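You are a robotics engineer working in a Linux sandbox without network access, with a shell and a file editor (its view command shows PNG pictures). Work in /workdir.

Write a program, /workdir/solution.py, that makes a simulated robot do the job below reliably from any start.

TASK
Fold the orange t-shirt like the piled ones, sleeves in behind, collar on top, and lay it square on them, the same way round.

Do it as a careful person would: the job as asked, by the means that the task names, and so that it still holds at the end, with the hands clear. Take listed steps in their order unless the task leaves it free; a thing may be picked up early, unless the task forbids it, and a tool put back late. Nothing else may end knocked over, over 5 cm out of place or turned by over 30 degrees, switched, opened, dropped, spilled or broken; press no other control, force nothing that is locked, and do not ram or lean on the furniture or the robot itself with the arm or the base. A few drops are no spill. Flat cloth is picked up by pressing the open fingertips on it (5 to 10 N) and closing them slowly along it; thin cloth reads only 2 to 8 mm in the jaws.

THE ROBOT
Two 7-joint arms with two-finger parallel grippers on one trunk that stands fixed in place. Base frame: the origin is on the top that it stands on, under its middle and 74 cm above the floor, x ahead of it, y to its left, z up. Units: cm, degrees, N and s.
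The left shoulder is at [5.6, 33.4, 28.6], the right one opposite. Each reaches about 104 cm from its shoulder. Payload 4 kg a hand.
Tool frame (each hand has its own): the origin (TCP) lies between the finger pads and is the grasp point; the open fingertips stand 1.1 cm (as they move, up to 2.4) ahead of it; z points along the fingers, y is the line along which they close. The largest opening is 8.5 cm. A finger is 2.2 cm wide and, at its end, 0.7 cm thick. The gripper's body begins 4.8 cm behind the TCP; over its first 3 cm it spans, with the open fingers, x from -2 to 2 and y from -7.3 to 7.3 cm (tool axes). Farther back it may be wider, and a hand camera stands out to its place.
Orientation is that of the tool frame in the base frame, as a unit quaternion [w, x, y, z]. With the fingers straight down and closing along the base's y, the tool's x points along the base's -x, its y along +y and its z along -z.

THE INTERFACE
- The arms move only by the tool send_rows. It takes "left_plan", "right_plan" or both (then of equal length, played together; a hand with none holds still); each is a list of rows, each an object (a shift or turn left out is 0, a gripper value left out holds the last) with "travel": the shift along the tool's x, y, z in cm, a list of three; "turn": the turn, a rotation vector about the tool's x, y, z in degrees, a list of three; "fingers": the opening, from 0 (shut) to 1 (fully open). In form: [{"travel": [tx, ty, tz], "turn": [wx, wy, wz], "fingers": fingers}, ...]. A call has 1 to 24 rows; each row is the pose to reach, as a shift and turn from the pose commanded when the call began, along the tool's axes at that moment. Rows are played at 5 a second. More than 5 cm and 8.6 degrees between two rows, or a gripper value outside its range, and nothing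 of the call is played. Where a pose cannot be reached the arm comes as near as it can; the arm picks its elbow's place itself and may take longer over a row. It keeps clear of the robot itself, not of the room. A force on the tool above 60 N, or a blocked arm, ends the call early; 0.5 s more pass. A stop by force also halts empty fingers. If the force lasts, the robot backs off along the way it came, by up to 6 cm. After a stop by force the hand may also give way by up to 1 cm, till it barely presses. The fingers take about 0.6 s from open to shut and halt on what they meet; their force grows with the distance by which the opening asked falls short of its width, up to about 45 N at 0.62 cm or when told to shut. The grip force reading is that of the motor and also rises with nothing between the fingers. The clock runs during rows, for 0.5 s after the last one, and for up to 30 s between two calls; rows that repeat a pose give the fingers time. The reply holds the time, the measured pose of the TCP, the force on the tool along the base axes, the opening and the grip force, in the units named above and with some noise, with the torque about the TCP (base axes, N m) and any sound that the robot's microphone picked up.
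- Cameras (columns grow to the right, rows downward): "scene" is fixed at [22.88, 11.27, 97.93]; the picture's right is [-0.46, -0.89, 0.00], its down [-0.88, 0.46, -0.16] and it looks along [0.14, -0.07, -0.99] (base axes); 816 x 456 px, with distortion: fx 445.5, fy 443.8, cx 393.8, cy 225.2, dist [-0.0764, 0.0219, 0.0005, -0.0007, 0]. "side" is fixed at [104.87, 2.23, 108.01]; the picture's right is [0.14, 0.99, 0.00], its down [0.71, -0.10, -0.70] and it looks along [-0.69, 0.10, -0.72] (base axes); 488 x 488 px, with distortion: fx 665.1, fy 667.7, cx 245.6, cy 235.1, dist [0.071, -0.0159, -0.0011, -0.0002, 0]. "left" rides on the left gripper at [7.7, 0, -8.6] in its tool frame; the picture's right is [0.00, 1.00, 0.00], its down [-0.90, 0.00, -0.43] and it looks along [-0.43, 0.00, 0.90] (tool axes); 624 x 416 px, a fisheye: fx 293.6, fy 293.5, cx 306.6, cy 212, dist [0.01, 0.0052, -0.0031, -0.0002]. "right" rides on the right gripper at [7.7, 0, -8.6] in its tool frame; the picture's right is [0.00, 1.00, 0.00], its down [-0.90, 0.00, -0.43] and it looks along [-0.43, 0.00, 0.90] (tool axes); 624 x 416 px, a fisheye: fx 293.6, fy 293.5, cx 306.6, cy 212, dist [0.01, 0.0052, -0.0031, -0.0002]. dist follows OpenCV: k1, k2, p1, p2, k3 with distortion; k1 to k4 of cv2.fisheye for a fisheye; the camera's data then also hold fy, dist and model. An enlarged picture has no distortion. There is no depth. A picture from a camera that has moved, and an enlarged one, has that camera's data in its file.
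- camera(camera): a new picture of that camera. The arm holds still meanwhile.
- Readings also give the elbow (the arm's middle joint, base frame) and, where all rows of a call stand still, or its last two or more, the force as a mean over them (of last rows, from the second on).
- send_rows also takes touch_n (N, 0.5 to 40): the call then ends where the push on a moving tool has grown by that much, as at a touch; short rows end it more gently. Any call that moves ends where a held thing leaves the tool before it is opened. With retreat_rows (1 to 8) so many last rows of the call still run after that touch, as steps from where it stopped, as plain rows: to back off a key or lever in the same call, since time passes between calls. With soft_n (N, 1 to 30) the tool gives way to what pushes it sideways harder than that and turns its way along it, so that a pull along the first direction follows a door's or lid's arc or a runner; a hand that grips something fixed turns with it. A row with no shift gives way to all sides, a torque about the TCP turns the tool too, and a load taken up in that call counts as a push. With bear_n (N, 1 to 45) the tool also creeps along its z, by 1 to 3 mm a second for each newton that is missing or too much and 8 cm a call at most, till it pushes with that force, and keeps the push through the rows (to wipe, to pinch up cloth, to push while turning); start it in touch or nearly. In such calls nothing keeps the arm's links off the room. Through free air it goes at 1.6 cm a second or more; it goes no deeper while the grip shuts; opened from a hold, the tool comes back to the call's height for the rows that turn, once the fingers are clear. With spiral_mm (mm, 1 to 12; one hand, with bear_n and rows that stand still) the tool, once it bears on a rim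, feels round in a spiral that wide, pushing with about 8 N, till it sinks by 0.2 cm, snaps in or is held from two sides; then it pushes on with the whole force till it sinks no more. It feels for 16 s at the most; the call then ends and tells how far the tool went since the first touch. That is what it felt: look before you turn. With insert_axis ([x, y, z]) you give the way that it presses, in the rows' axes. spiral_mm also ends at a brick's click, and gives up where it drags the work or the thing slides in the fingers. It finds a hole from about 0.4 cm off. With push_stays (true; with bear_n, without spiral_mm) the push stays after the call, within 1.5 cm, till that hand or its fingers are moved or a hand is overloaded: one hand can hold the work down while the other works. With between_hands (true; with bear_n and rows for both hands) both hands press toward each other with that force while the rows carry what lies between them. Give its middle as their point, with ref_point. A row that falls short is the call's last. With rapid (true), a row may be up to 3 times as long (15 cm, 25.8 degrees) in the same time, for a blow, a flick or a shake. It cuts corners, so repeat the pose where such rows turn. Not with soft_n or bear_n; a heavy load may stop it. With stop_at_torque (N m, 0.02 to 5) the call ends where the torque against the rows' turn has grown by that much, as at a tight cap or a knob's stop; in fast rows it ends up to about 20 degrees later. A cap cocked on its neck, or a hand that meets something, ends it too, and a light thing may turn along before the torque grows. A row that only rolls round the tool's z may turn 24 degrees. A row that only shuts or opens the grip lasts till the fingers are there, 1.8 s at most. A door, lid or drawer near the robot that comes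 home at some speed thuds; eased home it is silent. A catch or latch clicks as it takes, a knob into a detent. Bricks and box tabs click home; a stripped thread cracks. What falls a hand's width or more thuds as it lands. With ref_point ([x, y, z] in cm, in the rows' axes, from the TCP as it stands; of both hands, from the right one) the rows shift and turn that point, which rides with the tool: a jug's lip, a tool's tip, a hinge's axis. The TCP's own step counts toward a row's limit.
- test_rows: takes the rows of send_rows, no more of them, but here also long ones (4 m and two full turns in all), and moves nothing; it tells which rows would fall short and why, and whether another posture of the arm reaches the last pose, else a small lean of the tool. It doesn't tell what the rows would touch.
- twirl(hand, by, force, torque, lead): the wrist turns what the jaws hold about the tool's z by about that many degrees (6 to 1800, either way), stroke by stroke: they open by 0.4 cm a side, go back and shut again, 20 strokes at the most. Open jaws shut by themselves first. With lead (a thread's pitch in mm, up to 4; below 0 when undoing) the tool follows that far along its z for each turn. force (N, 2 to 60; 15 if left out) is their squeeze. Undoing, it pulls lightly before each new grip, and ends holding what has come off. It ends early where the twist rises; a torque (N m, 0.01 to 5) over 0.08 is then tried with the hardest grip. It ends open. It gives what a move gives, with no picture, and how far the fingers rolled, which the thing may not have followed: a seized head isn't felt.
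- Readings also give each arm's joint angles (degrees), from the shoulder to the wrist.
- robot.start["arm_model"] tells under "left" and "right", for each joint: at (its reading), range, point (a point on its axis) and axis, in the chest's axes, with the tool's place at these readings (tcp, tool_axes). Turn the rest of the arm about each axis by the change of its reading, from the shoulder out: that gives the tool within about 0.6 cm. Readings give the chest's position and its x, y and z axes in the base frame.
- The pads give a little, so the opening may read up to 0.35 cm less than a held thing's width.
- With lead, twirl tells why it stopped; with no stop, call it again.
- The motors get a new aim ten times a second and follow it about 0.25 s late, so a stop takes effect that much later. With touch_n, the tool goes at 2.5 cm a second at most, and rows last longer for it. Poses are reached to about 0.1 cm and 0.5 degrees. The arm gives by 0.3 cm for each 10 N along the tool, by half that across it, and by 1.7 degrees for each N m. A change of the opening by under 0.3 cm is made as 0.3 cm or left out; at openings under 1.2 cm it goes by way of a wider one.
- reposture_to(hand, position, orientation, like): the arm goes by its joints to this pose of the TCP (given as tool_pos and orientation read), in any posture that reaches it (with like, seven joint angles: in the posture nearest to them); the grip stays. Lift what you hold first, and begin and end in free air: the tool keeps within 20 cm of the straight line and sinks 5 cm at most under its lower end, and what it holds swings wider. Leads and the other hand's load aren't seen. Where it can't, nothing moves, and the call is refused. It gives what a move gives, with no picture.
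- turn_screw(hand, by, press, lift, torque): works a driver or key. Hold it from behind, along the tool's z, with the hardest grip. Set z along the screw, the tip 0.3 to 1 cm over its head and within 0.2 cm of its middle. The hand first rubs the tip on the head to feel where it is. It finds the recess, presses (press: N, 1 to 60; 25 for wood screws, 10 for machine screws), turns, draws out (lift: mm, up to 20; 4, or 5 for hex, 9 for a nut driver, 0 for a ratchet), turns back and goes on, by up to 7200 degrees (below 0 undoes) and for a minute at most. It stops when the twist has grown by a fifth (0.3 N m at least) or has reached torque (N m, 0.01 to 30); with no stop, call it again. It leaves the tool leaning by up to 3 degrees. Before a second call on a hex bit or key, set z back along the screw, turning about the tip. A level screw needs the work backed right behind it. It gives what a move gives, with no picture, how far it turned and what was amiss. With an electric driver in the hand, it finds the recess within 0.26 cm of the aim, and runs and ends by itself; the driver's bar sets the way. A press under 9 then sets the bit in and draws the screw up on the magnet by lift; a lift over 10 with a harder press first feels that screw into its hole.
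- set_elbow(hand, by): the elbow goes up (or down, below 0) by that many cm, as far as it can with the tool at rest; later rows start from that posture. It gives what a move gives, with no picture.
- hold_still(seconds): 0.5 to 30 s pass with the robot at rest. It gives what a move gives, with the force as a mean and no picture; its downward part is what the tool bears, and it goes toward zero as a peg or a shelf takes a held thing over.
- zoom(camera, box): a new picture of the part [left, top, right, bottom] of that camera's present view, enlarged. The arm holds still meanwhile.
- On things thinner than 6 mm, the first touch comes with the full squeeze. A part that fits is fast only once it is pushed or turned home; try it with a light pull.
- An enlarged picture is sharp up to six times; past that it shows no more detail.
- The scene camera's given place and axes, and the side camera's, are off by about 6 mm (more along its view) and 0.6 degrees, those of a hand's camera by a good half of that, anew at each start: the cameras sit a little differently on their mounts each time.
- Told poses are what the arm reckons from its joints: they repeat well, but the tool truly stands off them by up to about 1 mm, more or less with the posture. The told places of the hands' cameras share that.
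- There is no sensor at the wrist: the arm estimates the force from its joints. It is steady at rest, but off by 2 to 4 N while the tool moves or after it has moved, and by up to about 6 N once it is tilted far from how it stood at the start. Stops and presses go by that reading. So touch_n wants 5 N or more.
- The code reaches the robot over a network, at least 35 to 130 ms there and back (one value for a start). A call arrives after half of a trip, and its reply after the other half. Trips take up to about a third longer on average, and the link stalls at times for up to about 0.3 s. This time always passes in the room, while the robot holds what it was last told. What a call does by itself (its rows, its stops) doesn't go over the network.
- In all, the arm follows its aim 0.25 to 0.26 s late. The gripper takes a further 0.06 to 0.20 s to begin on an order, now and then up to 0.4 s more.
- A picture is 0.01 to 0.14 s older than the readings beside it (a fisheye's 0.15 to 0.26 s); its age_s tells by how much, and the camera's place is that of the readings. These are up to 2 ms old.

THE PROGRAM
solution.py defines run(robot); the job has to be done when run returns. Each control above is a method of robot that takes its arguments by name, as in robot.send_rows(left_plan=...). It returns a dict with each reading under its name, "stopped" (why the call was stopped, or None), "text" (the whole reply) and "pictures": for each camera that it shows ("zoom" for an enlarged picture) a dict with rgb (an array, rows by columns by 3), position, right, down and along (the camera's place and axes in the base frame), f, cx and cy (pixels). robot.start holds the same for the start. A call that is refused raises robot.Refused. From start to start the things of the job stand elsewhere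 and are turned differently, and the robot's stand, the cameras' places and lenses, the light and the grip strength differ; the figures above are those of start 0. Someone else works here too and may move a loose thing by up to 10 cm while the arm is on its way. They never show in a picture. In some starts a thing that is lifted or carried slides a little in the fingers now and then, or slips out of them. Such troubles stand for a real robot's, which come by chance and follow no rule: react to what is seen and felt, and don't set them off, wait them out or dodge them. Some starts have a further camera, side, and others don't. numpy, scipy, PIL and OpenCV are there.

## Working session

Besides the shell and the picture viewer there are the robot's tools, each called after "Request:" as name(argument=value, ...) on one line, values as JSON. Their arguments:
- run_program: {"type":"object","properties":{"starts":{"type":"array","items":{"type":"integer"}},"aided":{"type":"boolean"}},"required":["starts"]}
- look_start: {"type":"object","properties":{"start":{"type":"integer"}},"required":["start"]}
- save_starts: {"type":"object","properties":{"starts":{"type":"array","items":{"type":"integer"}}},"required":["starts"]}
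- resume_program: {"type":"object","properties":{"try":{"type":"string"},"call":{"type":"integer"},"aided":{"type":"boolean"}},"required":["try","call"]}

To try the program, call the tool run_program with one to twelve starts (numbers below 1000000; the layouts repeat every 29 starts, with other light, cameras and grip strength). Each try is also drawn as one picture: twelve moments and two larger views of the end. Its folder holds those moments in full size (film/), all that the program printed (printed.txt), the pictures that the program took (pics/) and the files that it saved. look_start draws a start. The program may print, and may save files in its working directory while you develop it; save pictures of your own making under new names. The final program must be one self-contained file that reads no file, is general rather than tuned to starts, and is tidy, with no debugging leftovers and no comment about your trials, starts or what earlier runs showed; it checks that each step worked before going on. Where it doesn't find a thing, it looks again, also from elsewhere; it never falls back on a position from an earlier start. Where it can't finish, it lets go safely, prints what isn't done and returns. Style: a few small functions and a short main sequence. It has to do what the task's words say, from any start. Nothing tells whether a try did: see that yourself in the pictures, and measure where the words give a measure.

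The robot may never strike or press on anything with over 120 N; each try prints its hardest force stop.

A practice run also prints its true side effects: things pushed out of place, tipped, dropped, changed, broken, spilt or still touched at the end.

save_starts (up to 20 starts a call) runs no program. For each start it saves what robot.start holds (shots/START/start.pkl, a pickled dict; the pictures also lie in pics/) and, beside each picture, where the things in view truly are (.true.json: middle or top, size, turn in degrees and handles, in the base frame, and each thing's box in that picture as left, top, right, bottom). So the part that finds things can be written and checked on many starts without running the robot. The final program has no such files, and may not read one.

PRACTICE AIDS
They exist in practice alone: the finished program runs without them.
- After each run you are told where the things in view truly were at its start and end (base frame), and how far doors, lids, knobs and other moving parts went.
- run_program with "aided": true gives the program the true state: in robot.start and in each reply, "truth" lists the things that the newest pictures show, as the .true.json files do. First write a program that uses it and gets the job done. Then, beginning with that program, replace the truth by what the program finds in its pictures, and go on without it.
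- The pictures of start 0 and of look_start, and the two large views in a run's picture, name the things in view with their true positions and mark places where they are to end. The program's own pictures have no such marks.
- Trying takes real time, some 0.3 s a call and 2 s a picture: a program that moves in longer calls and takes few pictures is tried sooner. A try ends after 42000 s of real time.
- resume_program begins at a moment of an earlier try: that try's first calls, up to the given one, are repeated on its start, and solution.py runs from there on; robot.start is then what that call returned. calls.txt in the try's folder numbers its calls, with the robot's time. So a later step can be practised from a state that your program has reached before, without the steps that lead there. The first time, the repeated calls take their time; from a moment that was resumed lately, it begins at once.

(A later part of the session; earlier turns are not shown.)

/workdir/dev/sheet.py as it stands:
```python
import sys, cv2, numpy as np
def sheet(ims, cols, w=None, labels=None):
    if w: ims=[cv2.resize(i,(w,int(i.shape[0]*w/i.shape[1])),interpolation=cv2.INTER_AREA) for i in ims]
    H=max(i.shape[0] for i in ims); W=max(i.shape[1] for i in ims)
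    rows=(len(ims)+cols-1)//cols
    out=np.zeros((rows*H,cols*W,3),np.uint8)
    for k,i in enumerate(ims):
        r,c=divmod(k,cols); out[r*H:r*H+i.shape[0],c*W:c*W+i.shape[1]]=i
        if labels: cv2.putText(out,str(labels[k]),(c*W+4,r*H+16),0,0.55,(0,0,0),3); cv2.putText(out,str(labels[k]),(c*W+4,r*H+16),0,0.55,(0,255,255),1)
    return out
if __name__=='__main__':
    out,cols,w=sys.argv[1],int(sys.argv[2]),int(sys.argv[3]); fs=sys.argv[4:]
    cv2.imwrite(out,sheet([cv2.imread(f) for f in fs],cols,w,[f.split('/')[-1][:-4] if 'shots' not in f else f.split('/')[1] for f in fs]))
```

```bash
cd /workdir; cat src/c_arm.py; cat dev/mock.py
```

```text
# ---------------------------------------------------------------- arms

HANDS = ("left", "right")
OTHER = {"left": "right", "right": "left"}
BASE = {"left": 6 + 33j, "right": 6 - 33j}
FOOTINGS = np.array([0, *BASE.values()])
SHOULDER_HEIGHT, UPPER_ARM, FOREARM = 28.6, 42.1, 31.4
TIP, WRIST = 2.4, 33.4  # from the shut fingertips back to the TCP, and to the wrist
HAND_BALLS = np.array([[0, 0, -2, 2], [0, 2.6, -7, 2.8], [0, -2.6, -7, 2.8], [0, 0, -12.5, 4.3], [0, 0, -19, 4.6],
                       [0, 0, -26, 4.6], [0, 0, -WRIST, 5.2], [7.7, 0, -12, 2.7], [5.5, 2.5, -18.5, 3],
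                       [5.5, -2.5, -18.5, 3]])
FIXED_BALLS = np.array([[0, 0, 3, 6], [2, 0, 10, 5], [-13, 0, 70, 12]] + [[-z / 4, 0, z, 3] for z in range(18, 60, 7)]
                       + [[base.real, base.imag, z, 5] for base in BASE.values() for z in (4, 12, 20, 28)])
LOW, HOVER, FARTHEST = 9, 12, 68  # heights of the fingertips, and how far ahead any part of an arm may go
LEANS = np.r_[0, (np.array([[10], [22], [35], [50], [68]]) * heading(np.arange(0, 360, 30))).ravel()]


def make_pose(place, height, yaw, lean=0):
    return np.stack(np.broadcast_arrays(np.real(place), np.imag(place), height, yaw, np.real(lean), np.imag(lean)), -1)


def place_of(pose):
    return pose[..., 0] + 1j * pose[..., 1]


def raised(pose, by):
    return pose + make_pose(0, by, 0)


def turned(poses):
    """The tool's rotations at these poses."""
    _, _, _, yaw, lean_x, lean_y = np.reshape(poses, (-1, 6)).T
    upright = Rotation.from_euler("xz", np.c_[np.full_like(yaw, 180), yaw], degrees=True)
    return Rotation.from_rotvec(np.c_[lean_y, -lean_x, 0 * yaw], degrees=True) * upright


def dot(a, b):
    return (a * b).sum(-1, keepdims=True)


def normed(vectors):
    return vectors / np.sqrt(dot(vectors, vectors) + 1e-9)


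def gaps(balls, others):
    """The least gap between each set of balls and each other set."""
    a, b = balls.reshape(-1, 4), others.reshape(-1, 4)
    squares = dot(a[:, :3], a[:, :3]) + dot(b[:, :3], b[:, :3]).T - 2 * a[:, :3] @ b[:, :3].T
    gap = np.sqrt(over(squares)) - a[:, 3:] - b[:, 3]
    return gap.reshape(*balls.shape[:2], *others.shape[:2]).min((1, 3))


def posture(hand, poses):
    """How awkward these poses are for the arm with its elbow up, and balls that cover the arm."""
    poses = np.reshape(poses, (-1, 6))
    axes = turned(poses).as_matrix()
    centres = poses[:, None, :3] + HAND_BALLS[:, :3] @ axes.transpose(0, 2, 1)
    shoulder, wrist = np.r_[xy(BASE[hand]), SHOULDER_HEIGHT], centres[:, 6]
    span, line = np.linalg.norm(wrist - shoulder, axis=1, keepdims=True), normed(wrist - shoulder)
    along = (UPPER_ARM ** 2 - FOREARM ** 2 + span ** 2) / (2 * span)
    elbow = shoulder + along * line + np.sqrt(over(UPPER_ARM ** 2 - along ** 2)) * normed([0, 0, 1] - line * line[:, 2:])
    forearm, fingers = normed(wrist - elbow), axes[..., 2]
    hinge, outward = normed(np.cross(fingers, forearm)), place_of(wrist) - BASE[hand]
    bend = np.degrees(np.arccos(np.clip(dot(forearm, fingers)[:, 0], -1, 1)))
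    roll = np.degrees(np.arccos(np.clip(dot(hinge, axes[..., 1])[:, 0], -1, 1)))
    roll = np.maximum(roll, np.abs(poses[:, 3] - bearing(outward)))
    links = np.stack([start + share * (elbow - start) for start in (wrist, shoulder + 0 * wrist)
                      for share in (0.25, 0.5, 0.75)] + [elbow], 1)
    balls = np.concatenate([np.dstack([centres, 0 * centres[..., 0] + HAND_BALLS[:, 3]]),
                            np.dstack([links, 0 * links[..., 0] + 5.2])], 1)
    room = np.minimum(gaps(balls[:, :13], FIXED_BALLS[None])[:, 0], (balls[:, 1:, 2] - balls[:, 1:, 3]).min(1))
    excess = [29.5 - span[:, 0], span[:, 0] - 68, (bend - 102) / 3, (25 - bend) / 4, (roll - 130) / 9,
              (20 - np.abs(outward)) / 3, 1.5 * (2.5 - room), (balls[..., 0] + balls[..., 3]).max(1) - FARTHEST]
    return (over(np.array(excess)) ** 2).sum(0), balls


class Course:
    """A hand's way with the leans it could take at each pose; for a pinch both fingertips stay level."""

    def __init__(self, hand, way, surcharge=0):
        low = way[:, 2:3] < LOW
        self.leans = np.tile(LEANS, (len(way), 1))
        if low[0]:
            self.leans[0] = heading(way[0, 3]) * np.linspace(-42, 42, len(LEANS))
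        self.hand, self.poses = hand, way[:, None] + make_pose(0, 0, 0, self.leans)
        strain, balls = posture(hand, self.poses)
        self.costs = strain.reshape(self.leans.shape) + np.abs(self.leans) ** 2 / np.where(low, 900, 2400) + surcharge / len(way)
        if low[0]:
            self.costs[0] += posture(hand, raised(self.poses[0], HOVER))[0]
        self.balls = balls.reshape(*self.leans.shape, -1, 4)
        self.least = self.costs.min(1).sum()


def fit_pair(first, second, limit=np.inf):
    """The leans with which two courses stay in reach and clear of each other: the cost and the ways."""
    total, chosen = 0, []
    for k in range(len(first.poses)):
        costs = [course.costs[k].copy() for course in (first, second)]
        for cost, course, last in zip(costs, (first, second), chosen[-1] if chosen else ()):
            cost += np.abs(course.leans[k] - course.leans[k - 1, last]) ** 2 / 900
        for spread in (0, 6):
            a, b = (np.flatnonzero(cost <= cost.min() + spread) for cost in costs)
            clash = over(5 - gaps(first.balls[k, a], second.balls[k, b])) ** 2
            if not clash.any():
                break
        both = costs[0][a, None] + costs[1][b] + clash
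        i, j = np.unravel_index(both.argmin(), both.shape)
        total += both[i, j]
        chosen.append((a[i], b[j]))
        if total > limit:
            return np.inf, None
    steps = np.arange(len(chosen))
    return total, {course.hand: course.poses[steps, pick] for course, pick in zip((first, second), zip(*chosen))}


def best_pair(pairs):
    best = np.inf, None
    for first, second in sorted(pairs, key=lambda pair: pair[0].least + pair[1].least):
        if first.least + second.least < best[0]:
            best = min(best, fit_pair(first, second, best[0]), key=lambda result: result[0])
    return best


def pinch_courses(hand, way, twists):
    """The courses of a hand for a way that begins with a pinch: either way round, and a little twisted."""
    for flip, twist in itertools.product((0, 180), twists):
        course = way + make_pose(0, 0, flip + twist)
        off = course[:, 3] - bearing(place_of(course) - BASE[hand])
        course[:, 3] -= 360 * round((off.min() + off.max()) / 720)
        yield Course(hand, course, abs(twist) / 18)


def rest_pose(hand):
    outward = heading(10 * np.sign(BASE[hand].imag))
    return make_pose(BASE[hand] + 27 * outward, 44, bearing(outward))


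def plan_ways(ways, twists=(0, -25, 25)):
    """Fit yaws and leans to the hands' ways: the cost, and each hand's poses. A hand with no way rests."""
    stops = len(next(iter(ways.values())))
    ways = {hand: ways.get(hand, np.tile(rest_pose(hand), (stops, 1))) for hand in HANDS}
    courses = [pinch_courses(hand, way, twists) if way[0, 2] < LOW else [Course(hand, way)] for hand, way in ways.items()]
    return best_pair(itertools.product(*courses))


def reach_cost(hand, places):
    """A quick guess at how awkward it is to work at these places."""
    distance = np.abs(places - BASE[hand])
    excess = [(30 - distance) / 9, (20 - distance) / 3, (distance - 63) / 10, (distance - 86) / 2,
              (19 - np.abs(places)) / 3, (12 - np.real(places)) / 4]
    return (over(np.array(excess)) ** 2).sum(0)


def pair_cost(left, right):
    """A quick guess at how awkward it is to have the hands at these places together."""
    apart = []
    for sign, hand, own, other in ((-1, "left", left, right), (1, "right", right, left)):
        seen = (other - BASE[hand]) * np.conj(unit(own - BASE[hand]))
        apart.append(np.where(seen.real < np.abs(own - BASE[hand]), sign * seen.imag, np.abs(own - other)))
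    return reach_cost("left", left) + reach_cost("right", right) + (over(15 - np.minimum(*apart)) / 5) ** 2


class Rig:
    """The robot, moved by poses of the fingertips."""

    def __init__(self, robot):
        self.robot, self.state = robot, dict(robot.start)
        self.yaw, self.holding = dict.fromkeys(HANDS, 0), set()

    def call(self, control, **arguments):
        reply = getattr(self.robot, control)(**arguments)
        self.state.update(reply)
        return reply

    def picture(self, hand):
        return self.call("camera", camera=hand)["pictures"][hand]

    def tool(self, hand):
        return np.array(self.state[hand + "_tool_pos"]), Rotation.from_quat(np.roll(self.state[hand + "_orientation"], -1))

    def pose(self, hand):
        position, rotation = self.tool(hand)
        fingers = rotation.apply([0, 0, 1])
        lean = unit(place_of(fingers)) * np.degrees(np.arccos(np.clip(-fingers[2], -1, 1)))
        yaw = -bearing(place_of((turned(make_pose(0, 0, 0, lean))[0].inv() * rotation).apply([1, 0, 0])))
        tip = position + TIP * fingers
        return make_pose(place_of(tip), tip[2], self.yaw[hand] + wrap(yaw - self.yaw[hand]), lean)

    def holds(self, hand):
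        return 0.12 < self.state[hand + "_grip_width"] < 2.4

    def twisted(self, hand):
        """Whether the elbow has swung far from its place, or the wrist has flipped."""
        joints = self.state[hand + "_joint angles"]
        return abs(joints[2]) > 33 or joints[5] < 0

    def settle(self, hand, pose):
        """Go to a pose by the joints, with the elbow up and the wrist in the middle of its range."""
        rotation, swivel = turned(pose)[0], float(-np.sign(BASE[hand].imag) * pose[3])
        self.call("reposture_to", hand=hand, position=(pose[:3] - rotation.apply([0, 0, TIP])).tolist(),
                  orientation=np.roll(rotation.as_quat(), 1).tolist(), like=[swivel, 15, 0, 90, 0, 75, 0])
        self.yaw[hand] = pose[3]

    def rows(self, hand, poses, openings):
        position, rotation = self.tool(hand)
        goals = turned(poses)
        travels = rotation.inv().apply(poses[:, :3] - goals.apply([0, 0, TIP]) - position)
        turns = (rotation.inv() * goals).as_rotvec(degrees=True)
        return [{"travel": travel.tolist(), "turn": turn.tolist(),
                 **({} if np.isnan(cm) or hand in self.holding else {"fingers": cm / 8.5})}
                for travel, turn, cm in zip(travels, turns, openings)]

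    def move(self, ways, openings=np.nan, step=4.4, **options):
        """Lead the hands through their poses together, free ones with these openings (cm); tell if they got there."""
        ways = {hand: np.vstack([self.pose(hand), way]) for hand, way in ways.items()}
        legs = np.abs(np.diff(list(ways.values()), axis=1))
        swing = np.linalg.norm(legs[..., 4:], axis=2) + legs[..., 3]
        counts = np.ceil(np.maximum(np.linalg.norm(legs[..., :3], axis=2) / step, swing / 8.2).max(0) + 1e-6).astype(int)
        times = np.concatenate([k + np.arange(1, count + 1) / count for k, count in enumerate(counts)])
        openings = np.repeat(np.broadcast_to(openings, counts.shape), counts).astype(float)
        for part in np.array_split(np.arange(len(times)), np.ceil(len(times) / 24)):
            poses = {hand: np.array([np.interp(times[part], np.arange(len(way)), column) for column in way.T]).T
                     for hand, way in ways.items()}
            plans = {hand + "_plan": self.rows(hand, poses[hand], openings[part]) for hand in ways}
            stopped = self.call("send_rows", **plans, **options)["stopped"]
            self.yaw.update({hand: poses[hand][:, 3].mean() for hand in ways})
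            self.yaw.update({hand: self.pose(hand)[3] for hand in ways})
            if stopped or any(np.linalg.norm(self.pose(hand)[:3] - poses[hand][-1, :3]) > 1.5 for hand in ways):
                return False
        return True

    def glide(self, ways, openings=np.nan):
        """Like move, with the hands leaning further where reach or the other hand asks for it."""
        stops = len(next(iter(ways.values())))
        _, fitted = fit_pair(*(Course(hand, ways.get(hand, np.tile(self.pose(hand), (stops, 1)))) for hand in HANDS))
        return self.move({hand: fitted[hand] for hand in ways}, openings)

    def travel(self, goals, openings=np.nan):
        """Bring hands to new poses through free air, together or one after the other."""
        shares = np.linspace(0, 1, 7)[:, None]
        ways = {hand: self.pose(hand) + shares * (goals.get(hand, self.pose(hand)) - self.pose(hand)) for hand in HANDS}
        for hand in goals:
            ways[hand][1:-1, 2] = np.maximum(ways[hand][1:-1, 2], HOVER)
        together, early, late = np.arange(1, 7), np.minimum(np.arange(1, 13), 6), over(np.arange(-5, 7))
        timings = [(together, together)] + [(early, late), (late, early)] * (len(goals) == 2)
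        _, fitted = best_pair([[Course(hand, ways[hand][timing], len(timing) / 6)
                                for hand, timing in zip(HANDS, pair)] for pair in timings])
        if not self.move({hand: np.vstack([fitted[hand][:-1], goals[hand]]) for hand in goals}, openings):
            raise Setback("a hand did not get to its place")
"""Runs the built program on the local cloth world."""
import os; os.environ['OMP_NUM_THREADS']='1'; os.environ['OPENBLAS_NUM_THREADS']='1'
import sys,pickle,json,time,types,numpy as np,cv2
sys.path.insert(0,'/workdir/dev'); cv2.setNumThreads(1)
from scipy.spatial.transform import Rotation as Rot
from multiprocessing import Pool
import cam,build,bench
from bench import Bench,P,CL,HANDS,xy,heading
from sheet import sheet
STAND={**{i:'A' for i in (0,1,3,7,8,10,11,13,14,16,17,19,24,28)},**{i:'B' for i in (2,4,5,6,15,18,20,21,22,23,25,26,27)},9:'C',12:'C'}
def load(*extra):
    S=types.ModuleType('S'); exec(compile(build.build(*extra),'solution.py','exec'),S.__dict__); return S
def heap(k,seed):
    f='/workdir/tmp/heap_%s_%d.pkl'%(''.join(c for c in str(k) if c.isalnum()),seed)
    if not os.path.exists(f):
        b=Bench(**k); b.posts=[]; b.c.flat(0,1,True); rng=np.random.default_rng(seed); g=-15+20.5j
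        b.pinch({'left':P(g,0,rng.uniform(-40,40))}); y=b.p['left'][3]; j=lambda:complex(*rng.normal(size=2))*4
        b.go({'left':P(np.array([g-8j,-15,-15+j(),-15+j(),-15+j(),-15,-15+16j]),[30,58,45,33,22,14,1.5],y+np.array([0,1,2,3,3,3,3])*rng.uniform(-40,40))})
        b.go({'left':b.p['left']+P(0,np.array([0,10]),0)},3); b.wait(1); pickle.dump(b.c.x.copy(),open(f,'wb'))
    return pickle.load(open(f,'rb'))
def rect(S,top):
    ring=S.outline(top); ring=ring[(ring.real>S.MAP.real.min()+1)&(np.abs(ring.imag)<88)&(ring.real<98)]; best=None
    for a in heading(np.arange(-45,45,.5)):
        q=xy(S.MAP[::2,::2][top[::2,::2]]/a); lo,hi=q.min(0),q.max(0); r=xy(ring/a); e=np.minimum(np.abs(r-lo),np.abs(r-hi)).min(1).mean()
        if best is None or e<best[0]: best=e,complex(*(lo+hi)/2)*a,a,*(hi-lo)/2
    return best[1:]
class Out(BaseException): pass
class Mock:
    class Refused(Exception): pass
    def __init__(s,S,i,k,layers,begin):
        s.S=S; s.start=pickle.load(open(f'/workdir/shots/{i%29}/start.pkl','rb')); s.st={a:v for a,v in s.start.items() if a!='pictures'}
        tr=json.load(open(f'/workdir/shots/{i%29}/pics/000_scene.true.json'))['things']; b=[t for t in tr if 'blue' in t['name']][0]
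        s.top,s.foreign=pickle.load(open('/workdir/tmp/tables.pkl','rb'))[STAND[i%29]]; S.find_table=lambda p:(s.top,s.foreign); S.from_above=s.above
        s.w=w=Bench(layers=layers,**k); w.pile=(complex(*b['centre'][:2]),heading(b['yaw']+90)); s.pile=S.Frame(*w.pile); w.top=rect(S,s.top); w.wall=73 if STAND[i%29]=='C' else None
        o=tr[0]; ctr=complex(*o['centre'][:2]); tip=complex(*o['own_corners'][3][:2]); c=w.c
        c.x[:]=heap(k,i%4); z=c.x[:,0]+1j*c.x[:,1]; z-=z.mean(); s1=complex(*w.at(-15+22j)[:2])-complex(*c.x[:,:2].mean(0)); c.x[:,:2]=xy((z-s1)*S.unit(tip-ctr)/S.unit(s1)+tip+2*S.unit(tip-ctr))
        if begin=='flat':
            sc=S.Scene([]); sc.pile=S.Box(s.pile,22,18); sc.clear=sc.clearance(); T=sc.sites(); j=S.folding_cost(sc,T).argmin(); c.flat(T.origin[j,0],T.ahead[j,0],True)
        c.x[:,2]+=4.2*np.array([w.ground(p)>0 for p in c.x]); w.wait(1)
        for h in HANDS: s.st[h+'_joint angles']=[0,0,0,90,0,90,0]
        s.film=[]; s.worst={}; s.cpu=0; s.notes=[]; s.n=0; s.clock=time.process_time()
    def R(s,h): return Rot.from_quat(np.roll(s.st[h+'_orientation'],-1))
    def begin(s):
        d=time.process_time()-s.clock; s.cpu+=d; s.w.wait(min(d,2)); s.st['stopped']=None; s.n+=1
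        if s.w.t>s.TMAX: raise Out()
    def end(s,**k):
        for h,H in s.w.h.items():
            s.st[h+'_tool_pos']=list(H.goal[:,3]); s.st[h+'_orientation']=list(np.roll(Rot.from_matrix(H.goal[:,:3]).as_quat(),1)); s.st[h+'_grip_width']=min(.05+.3*H.layers,1) if H.grab else H.w
        s.st['time_s']=s.w.t; s.clock=time.process_time(); return dict(s.st,text='',**k)
    def reposture_to(s,hand,position,orientation,like=None):
        s.begin(); s.w.h[hand].set(np.array(position),Rot.from_quat(np.roll(orientation,-1))); s.w.t+=8; return s.end()
    def hold_still(s,seconds): s.begin(); s.w.wait(seconds); return s.end()
    def audit(s,goal):
        S=s.S; B={}; st=dict(s.st)
        for h,(p,R,_) in goal.items(): st[h+'_tool_pos']=p; st[h+'_orientation']=np.roll(R.as_quat(),1)
        for h in S.HANDS:
            r=S.Rig.__new__(S.Rig); r.state=st; r.yaw={h:S.bearing(complex(*(st[h+'_tool_pos']-r.tool(h)[1].apply([0,0,31]))[:2])-S.BASE[h])}; Q=r.pose(h); k,B[h]=S.posture(h,Q); s.note('strain',k[0],(h,Q.round()))
            if s.w.wall: s.note('wall',B[h][0,:10,0].max()+3,h)
        s.note('clash',-S.gaps(B['left'],B['right'])[0,0],'')
    def where(s):
        f=sys._getframe(1); st=[]
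        while f:
            if f.f_code.co_filename=='solution.py' and f.f_code.co_name not in ('call','move','run','lay_flat','picture'): st.append(f.f_code.co_name[:6])
            f=f.f_back
        return st[::-1]
    def note(s,k,v,what):
        if v<={'strain':8,'wall':70,'clash':-1}[k]: return
        k=k[0]+':'+'/'.join(s.where()[-3:])
        if v>s.worst.get(k,(-99,))[0]: s.worst[k]=(round(float(v)),s.n,what if isinstance(what,str) else what[0][0]+str(what[1].astype(int).tolist()).replace(' ',''))
    def send_rows(s,left_plan=None,right_plan=None,touch_n=None,bear_n=None,**k):
        s.begin(); plans={h:p for h,p in (('left',left_plan),('right',right_plan)) if p}; json.dumps(plans)
        assert len({len(p) for p in plans.values()})==1 and all(len(p)<=24 for p in plans.values())
        base={h:(np.array(s.st[h+'_tool_pos']),s.R(h)) for h in plans}; last=dict(base); R_=[]
        for rows in zip(*plans.values()):
            goal={}
            for h,r in zip(plans,rows):
                p0,R0=base[h]; p=p0+R0.apply(r['travel']); R=R0*Rot.from_rotvec(r['turn'],degrees=True); a,Ra=last[h]; last[h]=p,R
                assert np.linalg.norm(p-a)<=5 and np.degrees((Ra.inv()*R).magnitude())<=8.6,(p-a,np.degrees((Ra.inv()*R).magnitude())); assert 0<=r.get('fingers',0)<=1
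                goal[h]=(p,R,r['fingers']*8.5 if 'fingers' in r else None)
            R_.append(goal); touch_n or s.audit(goal)
        had={h for h,H in s.w.h.items() if H.grab}
        if s.w.play(R_,bool(touch_n)): s.st['stopped']='touch'
        for h,H in s.w.h.items():
            if H.grab and h not in had: s.notes.append('%s@%s'%(h[0],str(np.unique(np.round(H.grab[4]/5)*5)[:3]).replace(' ','').replace('.','')))
        return s.end()
    def camera(s,camera):
        s.begin()
        if camera in ('scene','side'): return s.end(pictures={})
        R=s.R(camera); pic={k:v for k,v in s.start['pictures'][camera].items() if k!='rgb'}
        pic.update(position=np.array(s.st[camera+'_tool_pos'])+R.apply([7.7,0,-8.6]),right=R.apply([0,1,0]),down=R.apply([-.902,0,-.431]),along=R.apply([-.431,0,.902]),x=s.w.c.x.copy())
        if pic['position'][2]>35 and (not s.film or np.abs(s.lastx-pic['x']).max()>1.5): s.shot(); s.lastx=pic['x']
        s.end(); return dict(pictures={camera:pic},text='',stopped=None)
    def shot(s):
        pic=dict(position=np.array([30,0,3000.]),x=s.w.c.x); im=s.above(pic,0,False)[...,::-1]
        o=(s.w.c.x.max(0)+s.w.c.x.min(0))/2; r,c=int(np.clip((o[0]+20)*4,140,340)),int(np.clip((o[1]+90)*4,140,580))
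        s.film.append((im[r-140:r+140,c-140:c+140][::-1,::-1].copy(),'%d %s'%(s.n,s.op+('x%d'%s.w.c.crossings())*bool(s.w.c.crossings()))))
    op=''
    def above(s,pic,height,clip=True):
        S=s.S; im=np.where(s.top[...,None],np.uint8([190,165,120]),np.uint8([150,135,115])); C=pic['position']; c=s.w.c
        def px(Q): q=C+(Q-C)*((C[2]-height)/np.maximum(C[2]-Q[...,2:],1)); return (q[...,1::-1]-[-90,-20])*4
        shape=s.pile.world(np.array([-11.2-9.2j,-11.2+9.2j,9.5+9.2j,11.2+5.3j,9.3+2j,9.3-2j,11.2-5.3j,9.5-9.2j])); cv2.fillPoly(im,[np.rint(4*px(np.c_[xy(shape),np.full(8,3.)])).astype(np.int32)],(50,100,170),shift=2)
        x=pic['x']; m,uv,n,front,pos=c.draw(np.c_[px(x),x[:,2]],480,720,x); col=c.colours(uv,n,front,pos); ok=(pos[:,2]>-1)|~s.top[m]; col=np.where(ok[:,None],col,im[m]); im[m]=col
        Z=np.zeros(m.shape,np.float32); Z[m]=pos[:,2]; ao=np.clip(cv2.dilate(Z,np.ones((3,3)))-Z,0,1.2)*m; im=im*(1-.4*ao/1.2)[...,None]
        if clip:
            p=cam.project(pic,np.dstack([S.MAP.real,S.MAP.imag,np.full(S.MAP.shape,height)])[::2,::2]); ok=(p[...,0]>0)&(p[...,0]<624)&(p[...,1]>0)&(p[...,1]<416)&~((p[...,1]>290)&(np.abs(p[...,0]-307)<190))
            im=im*ok.repeat(2,0).repeat(2,1)[...,None]
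        return im.astype(np.uint8)
    def score(s):
        b=s.w; uv,n,front,pos=b.heights(); q=(pos[:,0]+1j*pos[:,1]-b.pile[0])/b.pile[1]
        e=np.array([q.real.max()-11.45,-q.real.min()-11.45,q.imag.max()-9.45,-q.imag.min()-9.45]); top=front&(uv.real>-27)&(np.abs(uv.imag)<12)
        if top.sum()<10: return 'BAD none'
        lo,hi=np.percentile(q.imag[top],[1,99]); st=max(lo-q.imag.min(),q.imag.max()-hi); neck=(complex(*b.at(-1.7)[:2])-b.pile[0])/b.pile[1]
        ok=np.abs(e).max()<2.5 and abs(np.ptp(q.real)-22.9)<2.5 and abs(np.ptp(q.imag)-18.9)<2.5 and st<1.6 and abs(neck.imag)<2.5 and top.mean()>.85
        return '%s z%.1f L%.1f W%.1f s%.1f e%s top%.2f'%('GOOD' if ok else 'BAD',pos[:,2].max()-4.2,np.ptp(q.real),np.ptp(q.imag),st,str(e.round(1).tolist()).replace(' ',''),top.mean())
def trial(i,kw):
    kw=dict(kw); V=kw.pop('V',0); k=CL[kw.pop('cloth',i%len(CL))]; layers=kw.pop('layers','top'); begin=kw.pop('begin',''); Mock.TMAX=kw.pop('TMAX',450); extra=kw.pop('extra',())
    S=load(*extra); S.__dict__.update(kw); m=Mock(S,i,k,layers,begin); t=time.time()
    S.print=lambda *a,**k:print(*a,**k) if k else m.notes.append('<'+' '.join(map(str,a))+'>')
    bc=S.broad_corner
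    def bc2(scene,shirt):
        if m.n>20: return bc(scene,shirt)
        p=complex(*m.w.at(-15+22j)[:2]); return S.outermost(scene,shirt,lambda r:-np.abs(r-p))
    S.broad_corner=bc2; pinch=S.pinch; init=S.Rig.__init__
    def init2(r,robot): init(r,robot); m.rig=r
    S.Rig.__init__=init2
    def pinch2(rig,scene,ways,*a,**k):
        m.op=sys._getframe(1).f_code.co_name[:6]; m.notes.append('|%s %.0f/%.0f'%(m.op,m.cost,sum(S.posture(h,w)[0].sum() for h,w in ways.items()))); return pinch(rig,scene,ways,*a,**k)
    S.pinch=pinch2; ch=S.cheapest
    def ch2(r): r=ch(r); m.cost=r[0]; return r
    S.cheapest=ch2
    if kw.get('STOP'):
        def stop(*a): m.notes.append('<FLAT>'); raise Out()
        setattr(S,kw['STOP'],stop)
    try: S.run(m)
    except Out: m.notes.append('<TMAX>')
    except Exception:
        import traceback; traceback.print_exc(limit=-4)
    m.shot(); pickle.dump(m.film,open(f'/workdir/tmp/film{i}.pkl','wb'))
    print(i,STAND[i%29],m.score(),'t%d act%d cpu%.0f wall%d'%(m.w.t,m.w.active,m.cpu,time.time()-t),' '.join(n for n in m.notes if V or '@' not in n)[:400],('\n      '+' '.join('%s=%d#%d%s'%(k,*v) for k,v in m.worst.items())) if m.worst else '',flush=True)
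def show(ids,cols=10,w=150,out='/workdir/tmp/a.png'):
    ims,labs=[],[]
    for i in ids:
        F=pickle.load(open(f'/workdir/tmp/film{i}.pkl','rb'))[:-1]; F=F+[(F[0][0]*0,'')]*(-len(F)%cols)
        ims+=[f for f,_ in F]; labs+=[('%d:'%i if j==0 else '')+l.split(' ')[-1] for j,(_,l) in enumerate(F)]
    cv2.imwrite(out,sheet(ims,cols,w,labs))
if __name__=='__main__':
    os.chdir('/workdir/tmp'); kw={a.split('=')[0]:eval(a.split('=',1)[1]) for a in sys.argv[1:] if '=' in a}; ids=[int(a) for a in sys.argv[1:] if '=' not in a]; cols=kw.pop('cols',10)
    with Pool(2,maxtasksperchild=1) as p: p.starmap(trial,[(i,kw) for i in ids],1)
    show(ids,cols,1500//cols)
```

```bash
cd /workdir; cat dev/harness.py dev/variants.py tmp/v.py dev/build.py; cat dev/bench.py; cat tmp/b3.py
```

```text
import time as _time, sys as _sys
_LOG = open('log.txt', 'w'); _T0 = _time.time(); _N = [0]
def log(*a): print(*a, file=_LOG, flush=True)
def _r(v, n=1): return str(np.round(np.asarray(v, float), n).tolist()).replace(' ', '').replace('.0,', ',').replace('.0]', ']')
def _c(z): return '(%.1f,%.1f)' % (np.real(z), np.imag(z))
def _where():
    f = _sys._getframe(2); st = []
    while f:
        if f.f_globals is globals() and not f.f_code.co_name.startswith(('_', '<')) and f.f_code.co_name not in ('call', 'move', 'run', 'picture'): st.append(f.f_code.co_name)
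        f = f.f_back
    return '/'.join(st[::-1][-3:])
class _Out(BaseException): pass
_call = Rig.call
def _logged(self, control, **k):
    if _time.time() - _T0 > WALL and not self.holding: raise _Out()
    r = _call(self, control, **k); _N[0] += 1
    head = '%d t%.1f w%d %s %s' % (_N[0], self.state['time_s'], _time.time() - _T0, _where(), k.get('camera', ''))
    if control == 'camera':
        for t in r.get('truth') or []:
            if 'own_corners' in t: head += ' TRUTH own %s neck %s open %s top %s' % (_r(t['own_corners']), _r(t['neck']), t['lies_open'], t['top_z'])
    else:
        for h in HANDS:
            if h + '_plan' in k or k.get('hand') == h: head += ' | %s %s F%s w%s ff%.0f q%s' % (h[0], _r(self.pose(h)), _r(r[h + '_force'], 0), r[h + '_grip_width'], r[h + '_finger_force'], _r(r[h + '_joint angles'], 0))
        odd = [l for l in r['text'].split('\n') if l and not l.startswith(('left_', 'right_', 'chest', 'time', 'truth'))]
        if r['stopped'] or odd: head += ' !! %s %s' % (r['stopped'], str(odd)[:200] if not r['stopped'] else '')
    log(head); return r
Rig.call = _logged
def _spy(name, after):
    f = globals()[name]
    def _g(*a, **k):
        r = f(*a, **k); after(r, *a, **k); return r
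    globals()[name] = _g
def _shots(r, rig, *a, **k):
    for c in ('scene', 'side'):
        if c in rig.robot.start['pictures']: rig.call('camera', camera=c)
_spy('carry', _shots)
_spy('match', lambda r, m, e, *a: log('   match n%d %.2f at %s %.0f area %d' % (sum(map(len, e)), r[1], _c(r[0].origin), bearing(r[0].ahead), area(m))))
_spy('choose_site', lambda r, *a: log('   site %.1f %s %.0f' % (r[0], _c(r[1].origin), bearing(r[1].ahead))))
_spy('find_pile', lambda r, *a: log('   pile', r and '%s %.1f %.1f x %.1f' % (_c(r.frame.origin), bearing(r.frame.ahead), r.length, r.width)))
_spy('box_round', lambda r, *a: log('   box %s %.1f %.1f x %.1f' % (_c(r.frame.origin), bearing(r.frame.ahead), r.length, r.width)))
_run = run
def run(robot):
    v = VARIANTS.get(robot.start['left_tool_pos'][0], {}); globals().update(v); log(v)
    try: _run(robot)
    except _Out: print('wall')
    except Exception:
        import traceback; log(traceback.format_exc()); print('EXC')
WALL = 6000
VARIANTS = {}
import sys,pickle; sys.path.insert(0,'/workdir/dev'); import build
def write(V,wall=5400,extra=''):
    T={}
    for i,v in V.items():
        s=pickle.load(open(f'/workdir/shots/{i}/start.pkl','rb')); T[s['left_tool_pos'][0]]=v; print(i,'side' in s['pictures'],end='; ')
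    assert len(T)==len(V)
    open('/workdir/solution.py','w').write(build.build('harness.py')+'WALL = %d\nVARIANTS = %r\n'%(wall,T)+extra)
import sys; sys.path.insert(0,'/workdir/dev'); from variants import write
write({9:dict(GAPE=3.5,SHOULDER_GRIP=12.5,FACE_UP=8,FINISH=3),12:dict(GAPE=3.0,SHOULDER_GRIP=10,FACE_UP=-8,FINISH=5),
5:dict(GAPE=3.5,SHOULDER_GRIP=12.5,FACE_UP=-8,FINISH=1),20:dict(GAPE=3.0,SHOULDER_GRIP=10,FACE_UP=8,FINISH=6),
24:dict(GAPE=4.2,SHOULDER_GRIP=14,FACE_UP=0,FINISH=1),10:dict(GAPE=3.5,SHOULDER_GRIP=11,FACE_UP=0,FINISH=3)},4800)
import sys
src=''.join(open('/workdir/src/'+f).read() for f in ('a_base.py','b_see.py','c_arm.py','d_job.py'))
def build(*extra): return src+''.join('\n\n'+open('/workdir/dev/'+e).read() for e in extra)
if __name__=='__main__': open('/workdir/solution.py','w').write(build(*sys.argv[1:]))
import os; os.environ['OMP_NUM_THREADS']='1'
import sys,time; sys.path.insert(0,'/workdir/dev')
from world import *; from sheet import sheet; from multiprocessing import Pool
cv2.setNumThreads(1)
heading=lambda d:np.exp(1j*np.radians(d)); bearing=lambda z:np.degrees(np.angle(z))
def P(place,height,yaw,lean=0): return np.stack(np.broadcast_arrays(np.real(place),np.imag(place),height,yaw,np.real(lean),np.imag(lean)),-1).astype(float)
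def turned(p): return Rot.from_rotvec([p[5],-p[4],0],degrees=True)*Rot.from_euler('xz',[180,p[3]],degrees=True)
CL=[dict(B=7),dict(B=13),dict(B=22),dict(B=10,h=1.9),dict(B=8,h=2.55,kind='grid'),dict(B=14,h=2.0,kind='grid',MUS=.4,MUT=.9)]
class Bench(World):
    def __init__(s,**k): super().__init__(**k); s.p={}; s.film=[]
    def put(s,poses,w):
        for h in HANDS:
            p=poses.get(h,P(99,60,0)); R=turned(p); s.h[h].set(p[:3]-R.apply([0,0,2.4]),R); s.h[h].w=s.h[h].wg=w; s.p[h]=p.copy()
    def go(s,ways,w=None,step=4.4,touch=False,tail=.6):
        ways={h:np.vstack([s.p[h],way]) for h,way in ways.items()}; legs=np.abs(np.diff(list(ways.values()),axis=1))
        cnt=np.ceil(np.maximum(np.linalg.norm(legs[...,:3],axis=2)/step,(np.linalg.norm(legs[...,4:],axis=2)+legs[...,3])/8.2).max(0)+1e-6).astype(int)
        ts=np.concatenate([k+np.arange(1,c+1)/c for k,c in enumerate(cnt)]); ws=np.repeat(np.broadcast_to(np.array(w,object),cnt.shape),cnt); rows=[]
        for t,w in zip(ts,ws):
            row={}
            for h,way in ways.items(): p=np.array([np.interp(t,np.arange(len(way)),c) for c in way.T]); R=turned(p); row[h]=(p[:3]-R.apply([0,0,2.4]),R,w)
            rows.append(row)
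        r=s.play(rows,touch,tail)
        for h,way in ways.items(): s.p[h]=way[-1].copy(); g=s.h[h].goal; s.p[h][:3]=g[:,3]+2.4*g[:,2]
        return r
    def pinch(s,grips,gape=3,shift=0):
        "grips: {hand: pose at z=0 where the shut fingers end}; shift: where the open hand starts from"
        sh={h:P(shift[h] if isinstance(shift,dict) else shift,0,0) for h in grips}
        s.put({h:g+sh[h]+P(0,s.ground(g)+6,0) for h,g in grips.items()},gape); s.go({h:[s.p[h]-P(0,3,0)] for h in grips},tail=0)
        s.go({h:[s.p[h]-P(0,.01,0)] for h in grips},tail=0)
        for h in grips: s.go({h:[s.p[h]-P(0,4.5,0)]},touch=True,tail=.25)
        s.go({h:s.p[h]-np.array([.33,.66,1,1])[:,None]*sh[h] for h in grips},[gape*.7,gape*.4,.4,0],tail=.3)
    def shot(s,**k): s.film.append(s.picture(**k))
    def heights(s,S=4,half=30,centre=None):
        c=s.c; o=(c.x.max(0)+c.x.min(0))/2 if centre is None else np.r_[xy(centre),0]; N=2*half*S; m,uv,n,front,pos=c.draw(np.c_[N/2-S*(c.x[:,1]-o[1]),N/2-S*(c.x[:,0]-o[0]),c.x[:,2]],N,N); return uv,n,front,pos
def table(f,variants,cloths=CL,out='/workdir/tmp/a.png',w=None,fmt=str):
    jobs=[(v,k) for v in variants for k in cloths]
    with Pool(2) as p: R=p.starmap(f,jobs,1)
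    n=len(cloths)
    for j,v in enumerate(variants): print(j,v,' | '.join(fmt(r[0]) for r in R[j*n:j*n+n]))
    m=len(R[0][1])
    if m: cv2.imwrite(out,sheet([R[j*n+i][1][q] for j in range(len(variants)) for q in range(m) for i in range(n)],n,w,[j if i==0 else '' for j in range(len(variants)) for q in range(m) for i in range(n)]))
import sys,pickle,os; sys.path.insert(0,'/workdir/dev'); sys.path.insert(0,'/workdir/tmp')
from bench import *
from b2 import tuck,under
def strip(k,v0={}):
    fn='/workdir/tmp/strip_%s.pkl'%''.join(c for c in str(k)+str(v0) if c.isalnum()); b=Bench(**k); b.posts=[]
    if os.path.exists(fn): b.c.x[:]=pickle.load(open(fn,'rb'))
    else:
        b.c.flat(0,1,True)
        for sg in (1,-1): tuck(b,sg,v0,sg<0)
        pickle.dump(b.c.x.copy(),open(fn,'wb'))
    return b
def score(b):
    uv,n,front,pos=b.heights(); q=(pos[:,0]+1j*pos[:,1]-b.pile[0])/b.pile[1]
    e=np.array([q.real.max()-11.45,-q.real.min()-11.45,q.imag.max()-9.45,-q.imag.min()-9.45])
    top=front&(uv.real>-24)&(np.abs(uv.imag)<14); lo,hi=np.percentile(q.imag[top],[1,99]); st=max(lo-q.imag.min(),q.imag.max()-hi)
    return 'z%.1f L%.0f W%.0f s%.1f e%.1f'%(pos[:,2].max()-4.2,np.ptp(q.real),hi-lo,st,np.abs(e).max())
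def f(v,k):
    b=strip(k,v.get('v0',dict(y0=8.4))); b.layers=v.get('layers','all'); turn=v.get('turn',90); A=heading(turn); O=-20+45j; b.pile=(O,A)
    xm=v.get('xm',-23.3); w=v.get('w',6.3); gape=v.get('gape',3); top=b.c.x[:,0].max(); mid=(b.c.x[:,1].max()+b.c.x[:,1].min())/2
    g=top+xm+1j*mid; L=-xm; drag=v.get('drag',1); end=v.get('end',2.4); last=v.get('last',-10.6)
    hang=L+v.get('clear',2)
    al=np.array([last+L+drag,last+L+drag,*[last+s*(L+drag) for s in v.get('ss',[.5])],last]); zs=4.2+np.array([hang,L-1,*[end+s*(L-1-end) for s in v.get('sz',[.5])],end])
    pl=np.r_[g,g+v.get('peel',0),O+A*al]; z=np.r_[0,hang+4.2,zs]; ang=np.r_[0,0,np.full(len(al),turn)]
    air=np.r_[0,np.ones(len(pl)-2),v.get('keep',0)]
    ways={h:P(pl+sg*1j*heading(ang)*(w+air*v.get('widen',0)),z,ang+90+sg*air*v.get('twist',0),-sg*1j*heading(ang)*(air*v.get('roll',0)+v.get('roll0',0))-heading(ang)*v.get('pitch',0)*np.r_[0,0,np.linspace(0,1,len(al))]) for h,sg in zip(HANDS,(1,-1))}
    b.pinch({h:w_[0] for h,w_ in ways.items()},gape,0)
    b.go({h:w_[1:3] for h,w_ in ways.items()},tail=v.get('tail',1))
    if v.get('film'): b.shot(S=5,half=18,tilt=75,azim=turn+v['film'])
    b.go({h:w_[3:] for h,w_ in ways.items()},step=v.get('step',2.5))
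    sw=v.get('sweep',0); dz=v.get('dz',[0,.2,.8])
    b.go({h:b.p[h]+P(-A*sw*np.array([0,.5,1,1]),[*dz,8],0) for h in HANDS},v.get('open',3.5)); b.wait(.5)
    b.shot(S=6,half=15,centre=O,azim=turn)
    if v.get('under'): b.film.append(under(b,S=6,half=15,azim=-turn))
    return score(b),b.film
if __name__=='__main__':
    table(f,eval(sys.argv[1]))
```

```bash
cd /workdir; cat dev/world.py; cat dev/story.py; ls runs | tail -20
```

```text
"""Cloth + two kinematic hands."""
import numpy as np,cv2
from scipy.spatial.transform import Rotation as Rot
from cloth import Cloth,xy,HALF
HANDS=('left','right'); DT=.0125
class Hand:
    def __init__(s,p,R,w=8.5): s.set(p,R); s.w=s.wg=w; s.pins=None; s.grab=None; s.layers=0
    def set(s,p,R): s.goal=np.c_[R.as_matrix(),p]; s.mid=s.goal.copy(); s.M=s.goal.copy()
    @property
    def tip(s): return s.M[:,3]+2.4*s.M[:,2]
class World:
    def __init__(s,layers='top',seed=0,**k):
        s.c=Cloth(**k); s.h={h:Hand(np.array([30,y,45.]),Rot.from_euler('x',180,degrees=True)) for h,y in zip(HANDS,(40,-40))}; s.pile=None; s.top=None; s.layers=layers; s.still=0; s.t=0; s.active=0; s.tension={}; s.wall=None; s.rng=np.random.default_rng(seed)
        s.posts=[(np.array([x,y,10.]),np.eye(3),np.array([0,0,10.]),np.zeros(3),r,.4,True) for x,y,r in ((6,33,4.7),(6,-33,4.7),(0,0,4.5))]; s.near=True
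    def ground(s,p):
        z=complex(*p[:2])
        if s.pile is not None:
            q=(z-s.pile[0])/s.pile[1]
            if abs(q.real)<11.4 and abs(q.imag)<9.4: return 4.2
        return 0.
    def floor(s,x):
        if s.top is None: return .1
        o,a,hx,hy=s.top; q=(x[:,0]+1j*x[:,1]-o)/a; return np.where((np.abs(q.real)<hx-.6)&(np.abs(q.imag)<hy-.6)&(x[:,2]>-1),.1,-70)
    def catch(s,H):
        c=s.c; M=H.M; tip=H.tip; G=[]; n=0; ys=np.linspace(-H.w/2-.25,H.w/2+.25,11)
        for a in (-.8,.8):
            cols=[[q for q in c.hits(tip+a*M[:,0]+y*M[:,1]) if q[2]>tip[2]-1.3 and q[2]<tip[2]+4] for y in ys]; runs=[]
            for j,col in enumerate(cols):
                for rank,(k,w,z) in enumerate(col):
                    uv=(c.uv[c.T[k]]*w).sum(); r=[r for r in runs if r[-1][0]==j-1 and abs(r[-1][3]-uv)<1.5*(ys[1]-ys[0])+.15]
                    r[0].append((j,k,w,uv,rank)) if r else runs.append([(j,k,w,uv,rank)])
            runs=[r for r in runs if (r[-1][0]-r[0][0])*(ys[1]-ys[0])>.7]; bare=not cols[0] or not cols[-1]
            if s.layers=='top' and not bare: runs=[r for r in runs if np.mean([q[4]==0 for q in r])>.4]
            n=max(n,len(runs))
            for r in runs:
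                L=ys[r[-1][0]]-ys[r[0][0]]; lift=np.mean([q[4] for q in r])
                for q,y,up in ((r[0],-.25,0),(r[len(r)//2],0,max(L/2-.3-.35*lift,.2)),(r[-1],.25,0)):
                    p=(c.x[c.T[q[1]]]*q[2][:,None]).sum(0); G.append((c.T[q[1]],q[2],(p-tip)@M[:,:3],[a,y,-up],q[3]))
        H.layers=n
        if G: H.grab=[np.array(a) for a in zip(*G)]+[H.w]
    def target(s,H):
        i,w,a,b,uv,w0=H.grab; f=np.clip(1-(H.w-.4)/(w0-.4),0,1); q=a+(b-a)*[f,f,np.sqrt(1-(1-f)**2)]; return H.tip+q@H.M[:,:3].T
    def fingers(s,H): return [H.M[:,3]+H.M[:,2]*(2.4-1.3*(H.w/8.5)**2-2.45)+H.M[:,1]*sg*(max(H.w,.6)/2+.35) for sg in (-1,1)]
    def tick(s):
        c=s.c; pins=[]; boxes=list(s.posts); busy=False
        if s.pile is not None: o,a=s.pile; boxes.append((np.r_[xy(o),1.6],np.array([[a.real,a.imag,0],[-a.imag,a.real,0],[0,0,1]]),np.array([10.5,8.5,1.7]),np.zeros(3),1.,c.p['MUS'],False))
        if s.top is not None and (c.e['FL'].min()<0 or s.t%.1<DT or s.near):
            o,a,hx,hy=s.top; q=(c.x[:,0]+1j*c.x[:,1]-o)/a; s.near=max(np.abs(q.real).max()-hx,np.abs(q.imag).max()-hy)>-6
            for d,u,v in ((1,hx,hy),(-1,hx,hy),(1j,hy,hx),(-1j,hy,hx)):
                if (q/d).real.max()>u-2: e=a*d; boxes.append((np.r_[xy(o+e*(u-1.3)),-1.5],np.array([[e.real,e.imag,0],[-e.imag,e.real,0],[0,0,1]]),np.array([.4,v-1,.6]),np.zeros(3),1.,c.p['MUT'],False))
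        if s.wall: boxes.append((np.array([s.wall+2,0,30.]),np.eye(3),np.array([0,90,40.]),np.zeros(3),2.,.4,True))
        for h,H in s.h.items():
            if H.grab and H.wg>H.w+.2: H.grab=None
            if H.wg<H.w-.05 and not H.grab and H.w>.9 and H.tip[2]<s.ground(H.tip)+5 and getattr(H,'pressed',False): s.catch(H); H.pressed=False
            a=H.grab and s.target(H); fa=s.fingers(H)
            k=1-np.exp(-DT/.07); H.mid+=k*(H.goal-H.mid); H.M+=k*(H.mid-H.M); H.w+=np.clip(H.wg-H.w,-DT*(5 if H.grab else 14),DT*14)
            if H.grab: pins.append((H.grab[0],H.grab[1],a,s.target(H))); busy=True
            else:
                for p,q in zip(fa,s.fingers(H)):
                    if q[2]-p[2]<.04 or H.tip[2]<s.ground(H.tip)+2.5: boxes.append((p,H.M[:,:3].T,np.array([.7,0,2.05]),q-p,.45,c.p['MUF'],False))
                busy|=H.tip[2]<c.x[:,2].max()+.3 and np.abs(c.x[:,:2]-H.tip[:2]).max(1).min()<5 and (np.abs(H.goal-H.M).max()>.02 or H.w!=H.wg)
        s.still=0 if busy or np.abs(c.v).max()>2.5 else s.still+DT; s.t+=DT
        if s.still<.4:
            s.active+=DT; c.step(DT,[np.concatenate(a) for a in zip(*pins)] if pins else None,boxes,s.floor); n=0
            for h,H in s.h.items():
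                if H.grab: m=len(H.grab[0]); s.tension[h]=np.hypot(*c.e['PF'][n:n+m,:2].sum(0))*c.m.mean()/c.m.sum()/DT/c.p['DT']/981; n+=m
        else: c.v[:]=0
    def wait(s,T):
        for _ in range(round(T/DT)): s.tick()
    def rest_z(s,H):
        "height of the shut tip when the fingers touch"
        z=[]
        for sg in (-1,1):
            p=H.tip+sg*H.M[:,1]*(H.w/2+.35); g=s.ground(p); n=len([q for q in s.c.hits(p) if q[2]>g-.5]); z.append(g+.05+(n>0)*.15+.36*max(n-1,0))
        return max(z)+1.1*abs(H.M[2,0])-1.3*(H.w/8.5)**2
    def play(s,rows,touch=False,tail=.6):
        "rows: [{hand:(p,R,w or None)}]; tell if stopped"
        for row in rows:
            A={h:s.h[h].goal.copy() for h in row}; B={h:np.c_[R.as_matrix(),p] for h,(p,R,w) in row.items()}
            T=max(.2,max(np.linalg.norm(A[h][:,3]-B[h][:,3]) for h in row)/2.5*touch); n=round(T/DT)
            for h,(p,R,w) in row.items():
                if w is not None: s.h[h].wg=w
            for k in range(1,n+1):
                for h in row: s.h[h].goal=A[h]+(B[h]-A[h])*k/n
                s.tick()
                if touch:
                    stop=False
                    for h in row:
                        H=s.h[h]
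                        if H.grab: stop|=s.tension[h]>TAUT
                        elif k%4==0 or k==n:
                            z=s.rest_z(H); t=H.goal[2,3]+2.4*H.goal[2,2]
                            if t<z: H.goal[2,3]+=z-t; stop=H.pressed=True
                    if stop: s.wait(tail); return True
        s.wait(tail); return False
    def extras(s):
        ex=[]
        if s.pile is not None: ex.append((np.c_[xy(s.pile[0]+s.pile[1]*np.array([-11.4-9.4j,-11.4+9.4j,9.5+9.4j,11.4+5.3j,9.7+2j,9.7-2j,11.4-5.3j,9.5-9.4j])),np.full(8,4.2)],(50,100,170)))
        for H in s.h.values():
            for p in s.fingers(H): ex.append((np.array([p+2.4*H.M[:,2],p-2.4*H.M[:,2]]),(0,0,0)))
        return ex
    def picture(s,**k): return s.c.picture(extra=s.extras(),**k)
    def at(s,z): k,w=s.c.locate(z); return (s.c.x[s.c.T[k]]*w[:,None]).sum(0)
TAUT=5.
def locate(c,z):
    U=c.uv[c.T]; cr=lambda a,b:(a.conj()*b).imag; A=cr(U[:,1]-U[:,0],U[:,2]-U[:,0]); b1=cr(z-U[:,0],U[:,2]-U[:,0])/A; b2=cr(U[:,1]-U[:,0],z-U[:,0])/A; W=np.c_[1-b1-b2,b1,b2]; k=W.min(1).argmax(); return k,W[k]
Cloth.locate=locate

def crossings(c,which=False):
    "how many edges pass through triangles"
    from scipy.spatial import cKDTree
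    X=c.x[c.T]; A,B=c.x[c.E[:,0]],c.x[c.E[:,1]]; M=cKDTree((A+B)/2).sparse_distance_matrix(cKDTree(X.mean(1)),3,output_type='ndarray'); i,j=M['i'],M['j']
    k=~(c.E[i][:,:,None]==c.T[j][:,None]).any((1,2)); i,j=i[k],j[k]; a=X[j,0]; e1=X[j,1]-a; e2=X[j,2]-a; d=B[i]-A[i]; p=np.cross(d,e2); det=(e1*p).sum(1)+1e-12; t=A[i]-a
    u=(t*p).sum(1)/det; q=np.cross(t,e1); v=(d*q).sum(1)/det; w=(e2*q).sum(1)/det; m=(u>0)&(v>0)&(u+v<1)&(w>0)&(w<1); return np.r_[c.E[i[m]].ravel(),c.T[j[m]].ravel()] if which else int(m.sum())
Cloth.crossings=crossings
import sys,glob,os,re; sys.path.insert(0,'/workdir/dev')
from cam import *; from sheet import sheet; from tops import grid
def orange(a):
    a=a.astype(float)+6; return (np.log(a[...,0]/a[...,1])>0.4)&(a[...,0]>60)
def story(run,S=5,half=34,cols=4,lo=0,hi=999,out=None,dedupe=True):
    ims,labs,last=[],[],None
    for f in sorted(glob.glob(f'/workdir/runs/{run}/pics/*_left.png')+glob.glob(f'/workdir/runs/{run}/pics/*_right.png')):
        n=int(os.path.basename(f)[:3]); p=load(f)
        if p['position'][2]<42 or n==0 or not lo<=n<=hi: continue
        m=orange(top(p,(-10,90),(-80,80),1,0.5))
        if m.sum()<200: continue
        if dedupe and last is not None and (m^last).sum()<0.1*m.sum(): continue
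        last=m
        r,c=np.nonzero(m); x=int(90-np.median(r)); y=int(80-np.median(c))
        xr,yr=(x-half,x+half),(y-half,y+half)
        ims.append(grid(top(p,xr,yr,S,0.5),xr,yr,S)); labs.append(os.path.basename(f)[:-4])
    cv2.imwrite(out or '/workdir/tmp/story.png',sheet(ims,cols,None,labs)); print(labs)
if __name__=='__main__':
    k=dict(a.split('=') for a in sys.argv[2:]); story(sys.argv[1],**{a:(b if a=='out' else eval(b)) for a,b in k.items()})
011_start297
011_start299
011_start301
011_start302
011_start307
011_start308
011_start310
011_start312
012_start10
012_start12
012_start20
012_start24
012_start5
012_start9
013_start10
013_start12
013_start20
013_start24
013_start5
013_start9
```

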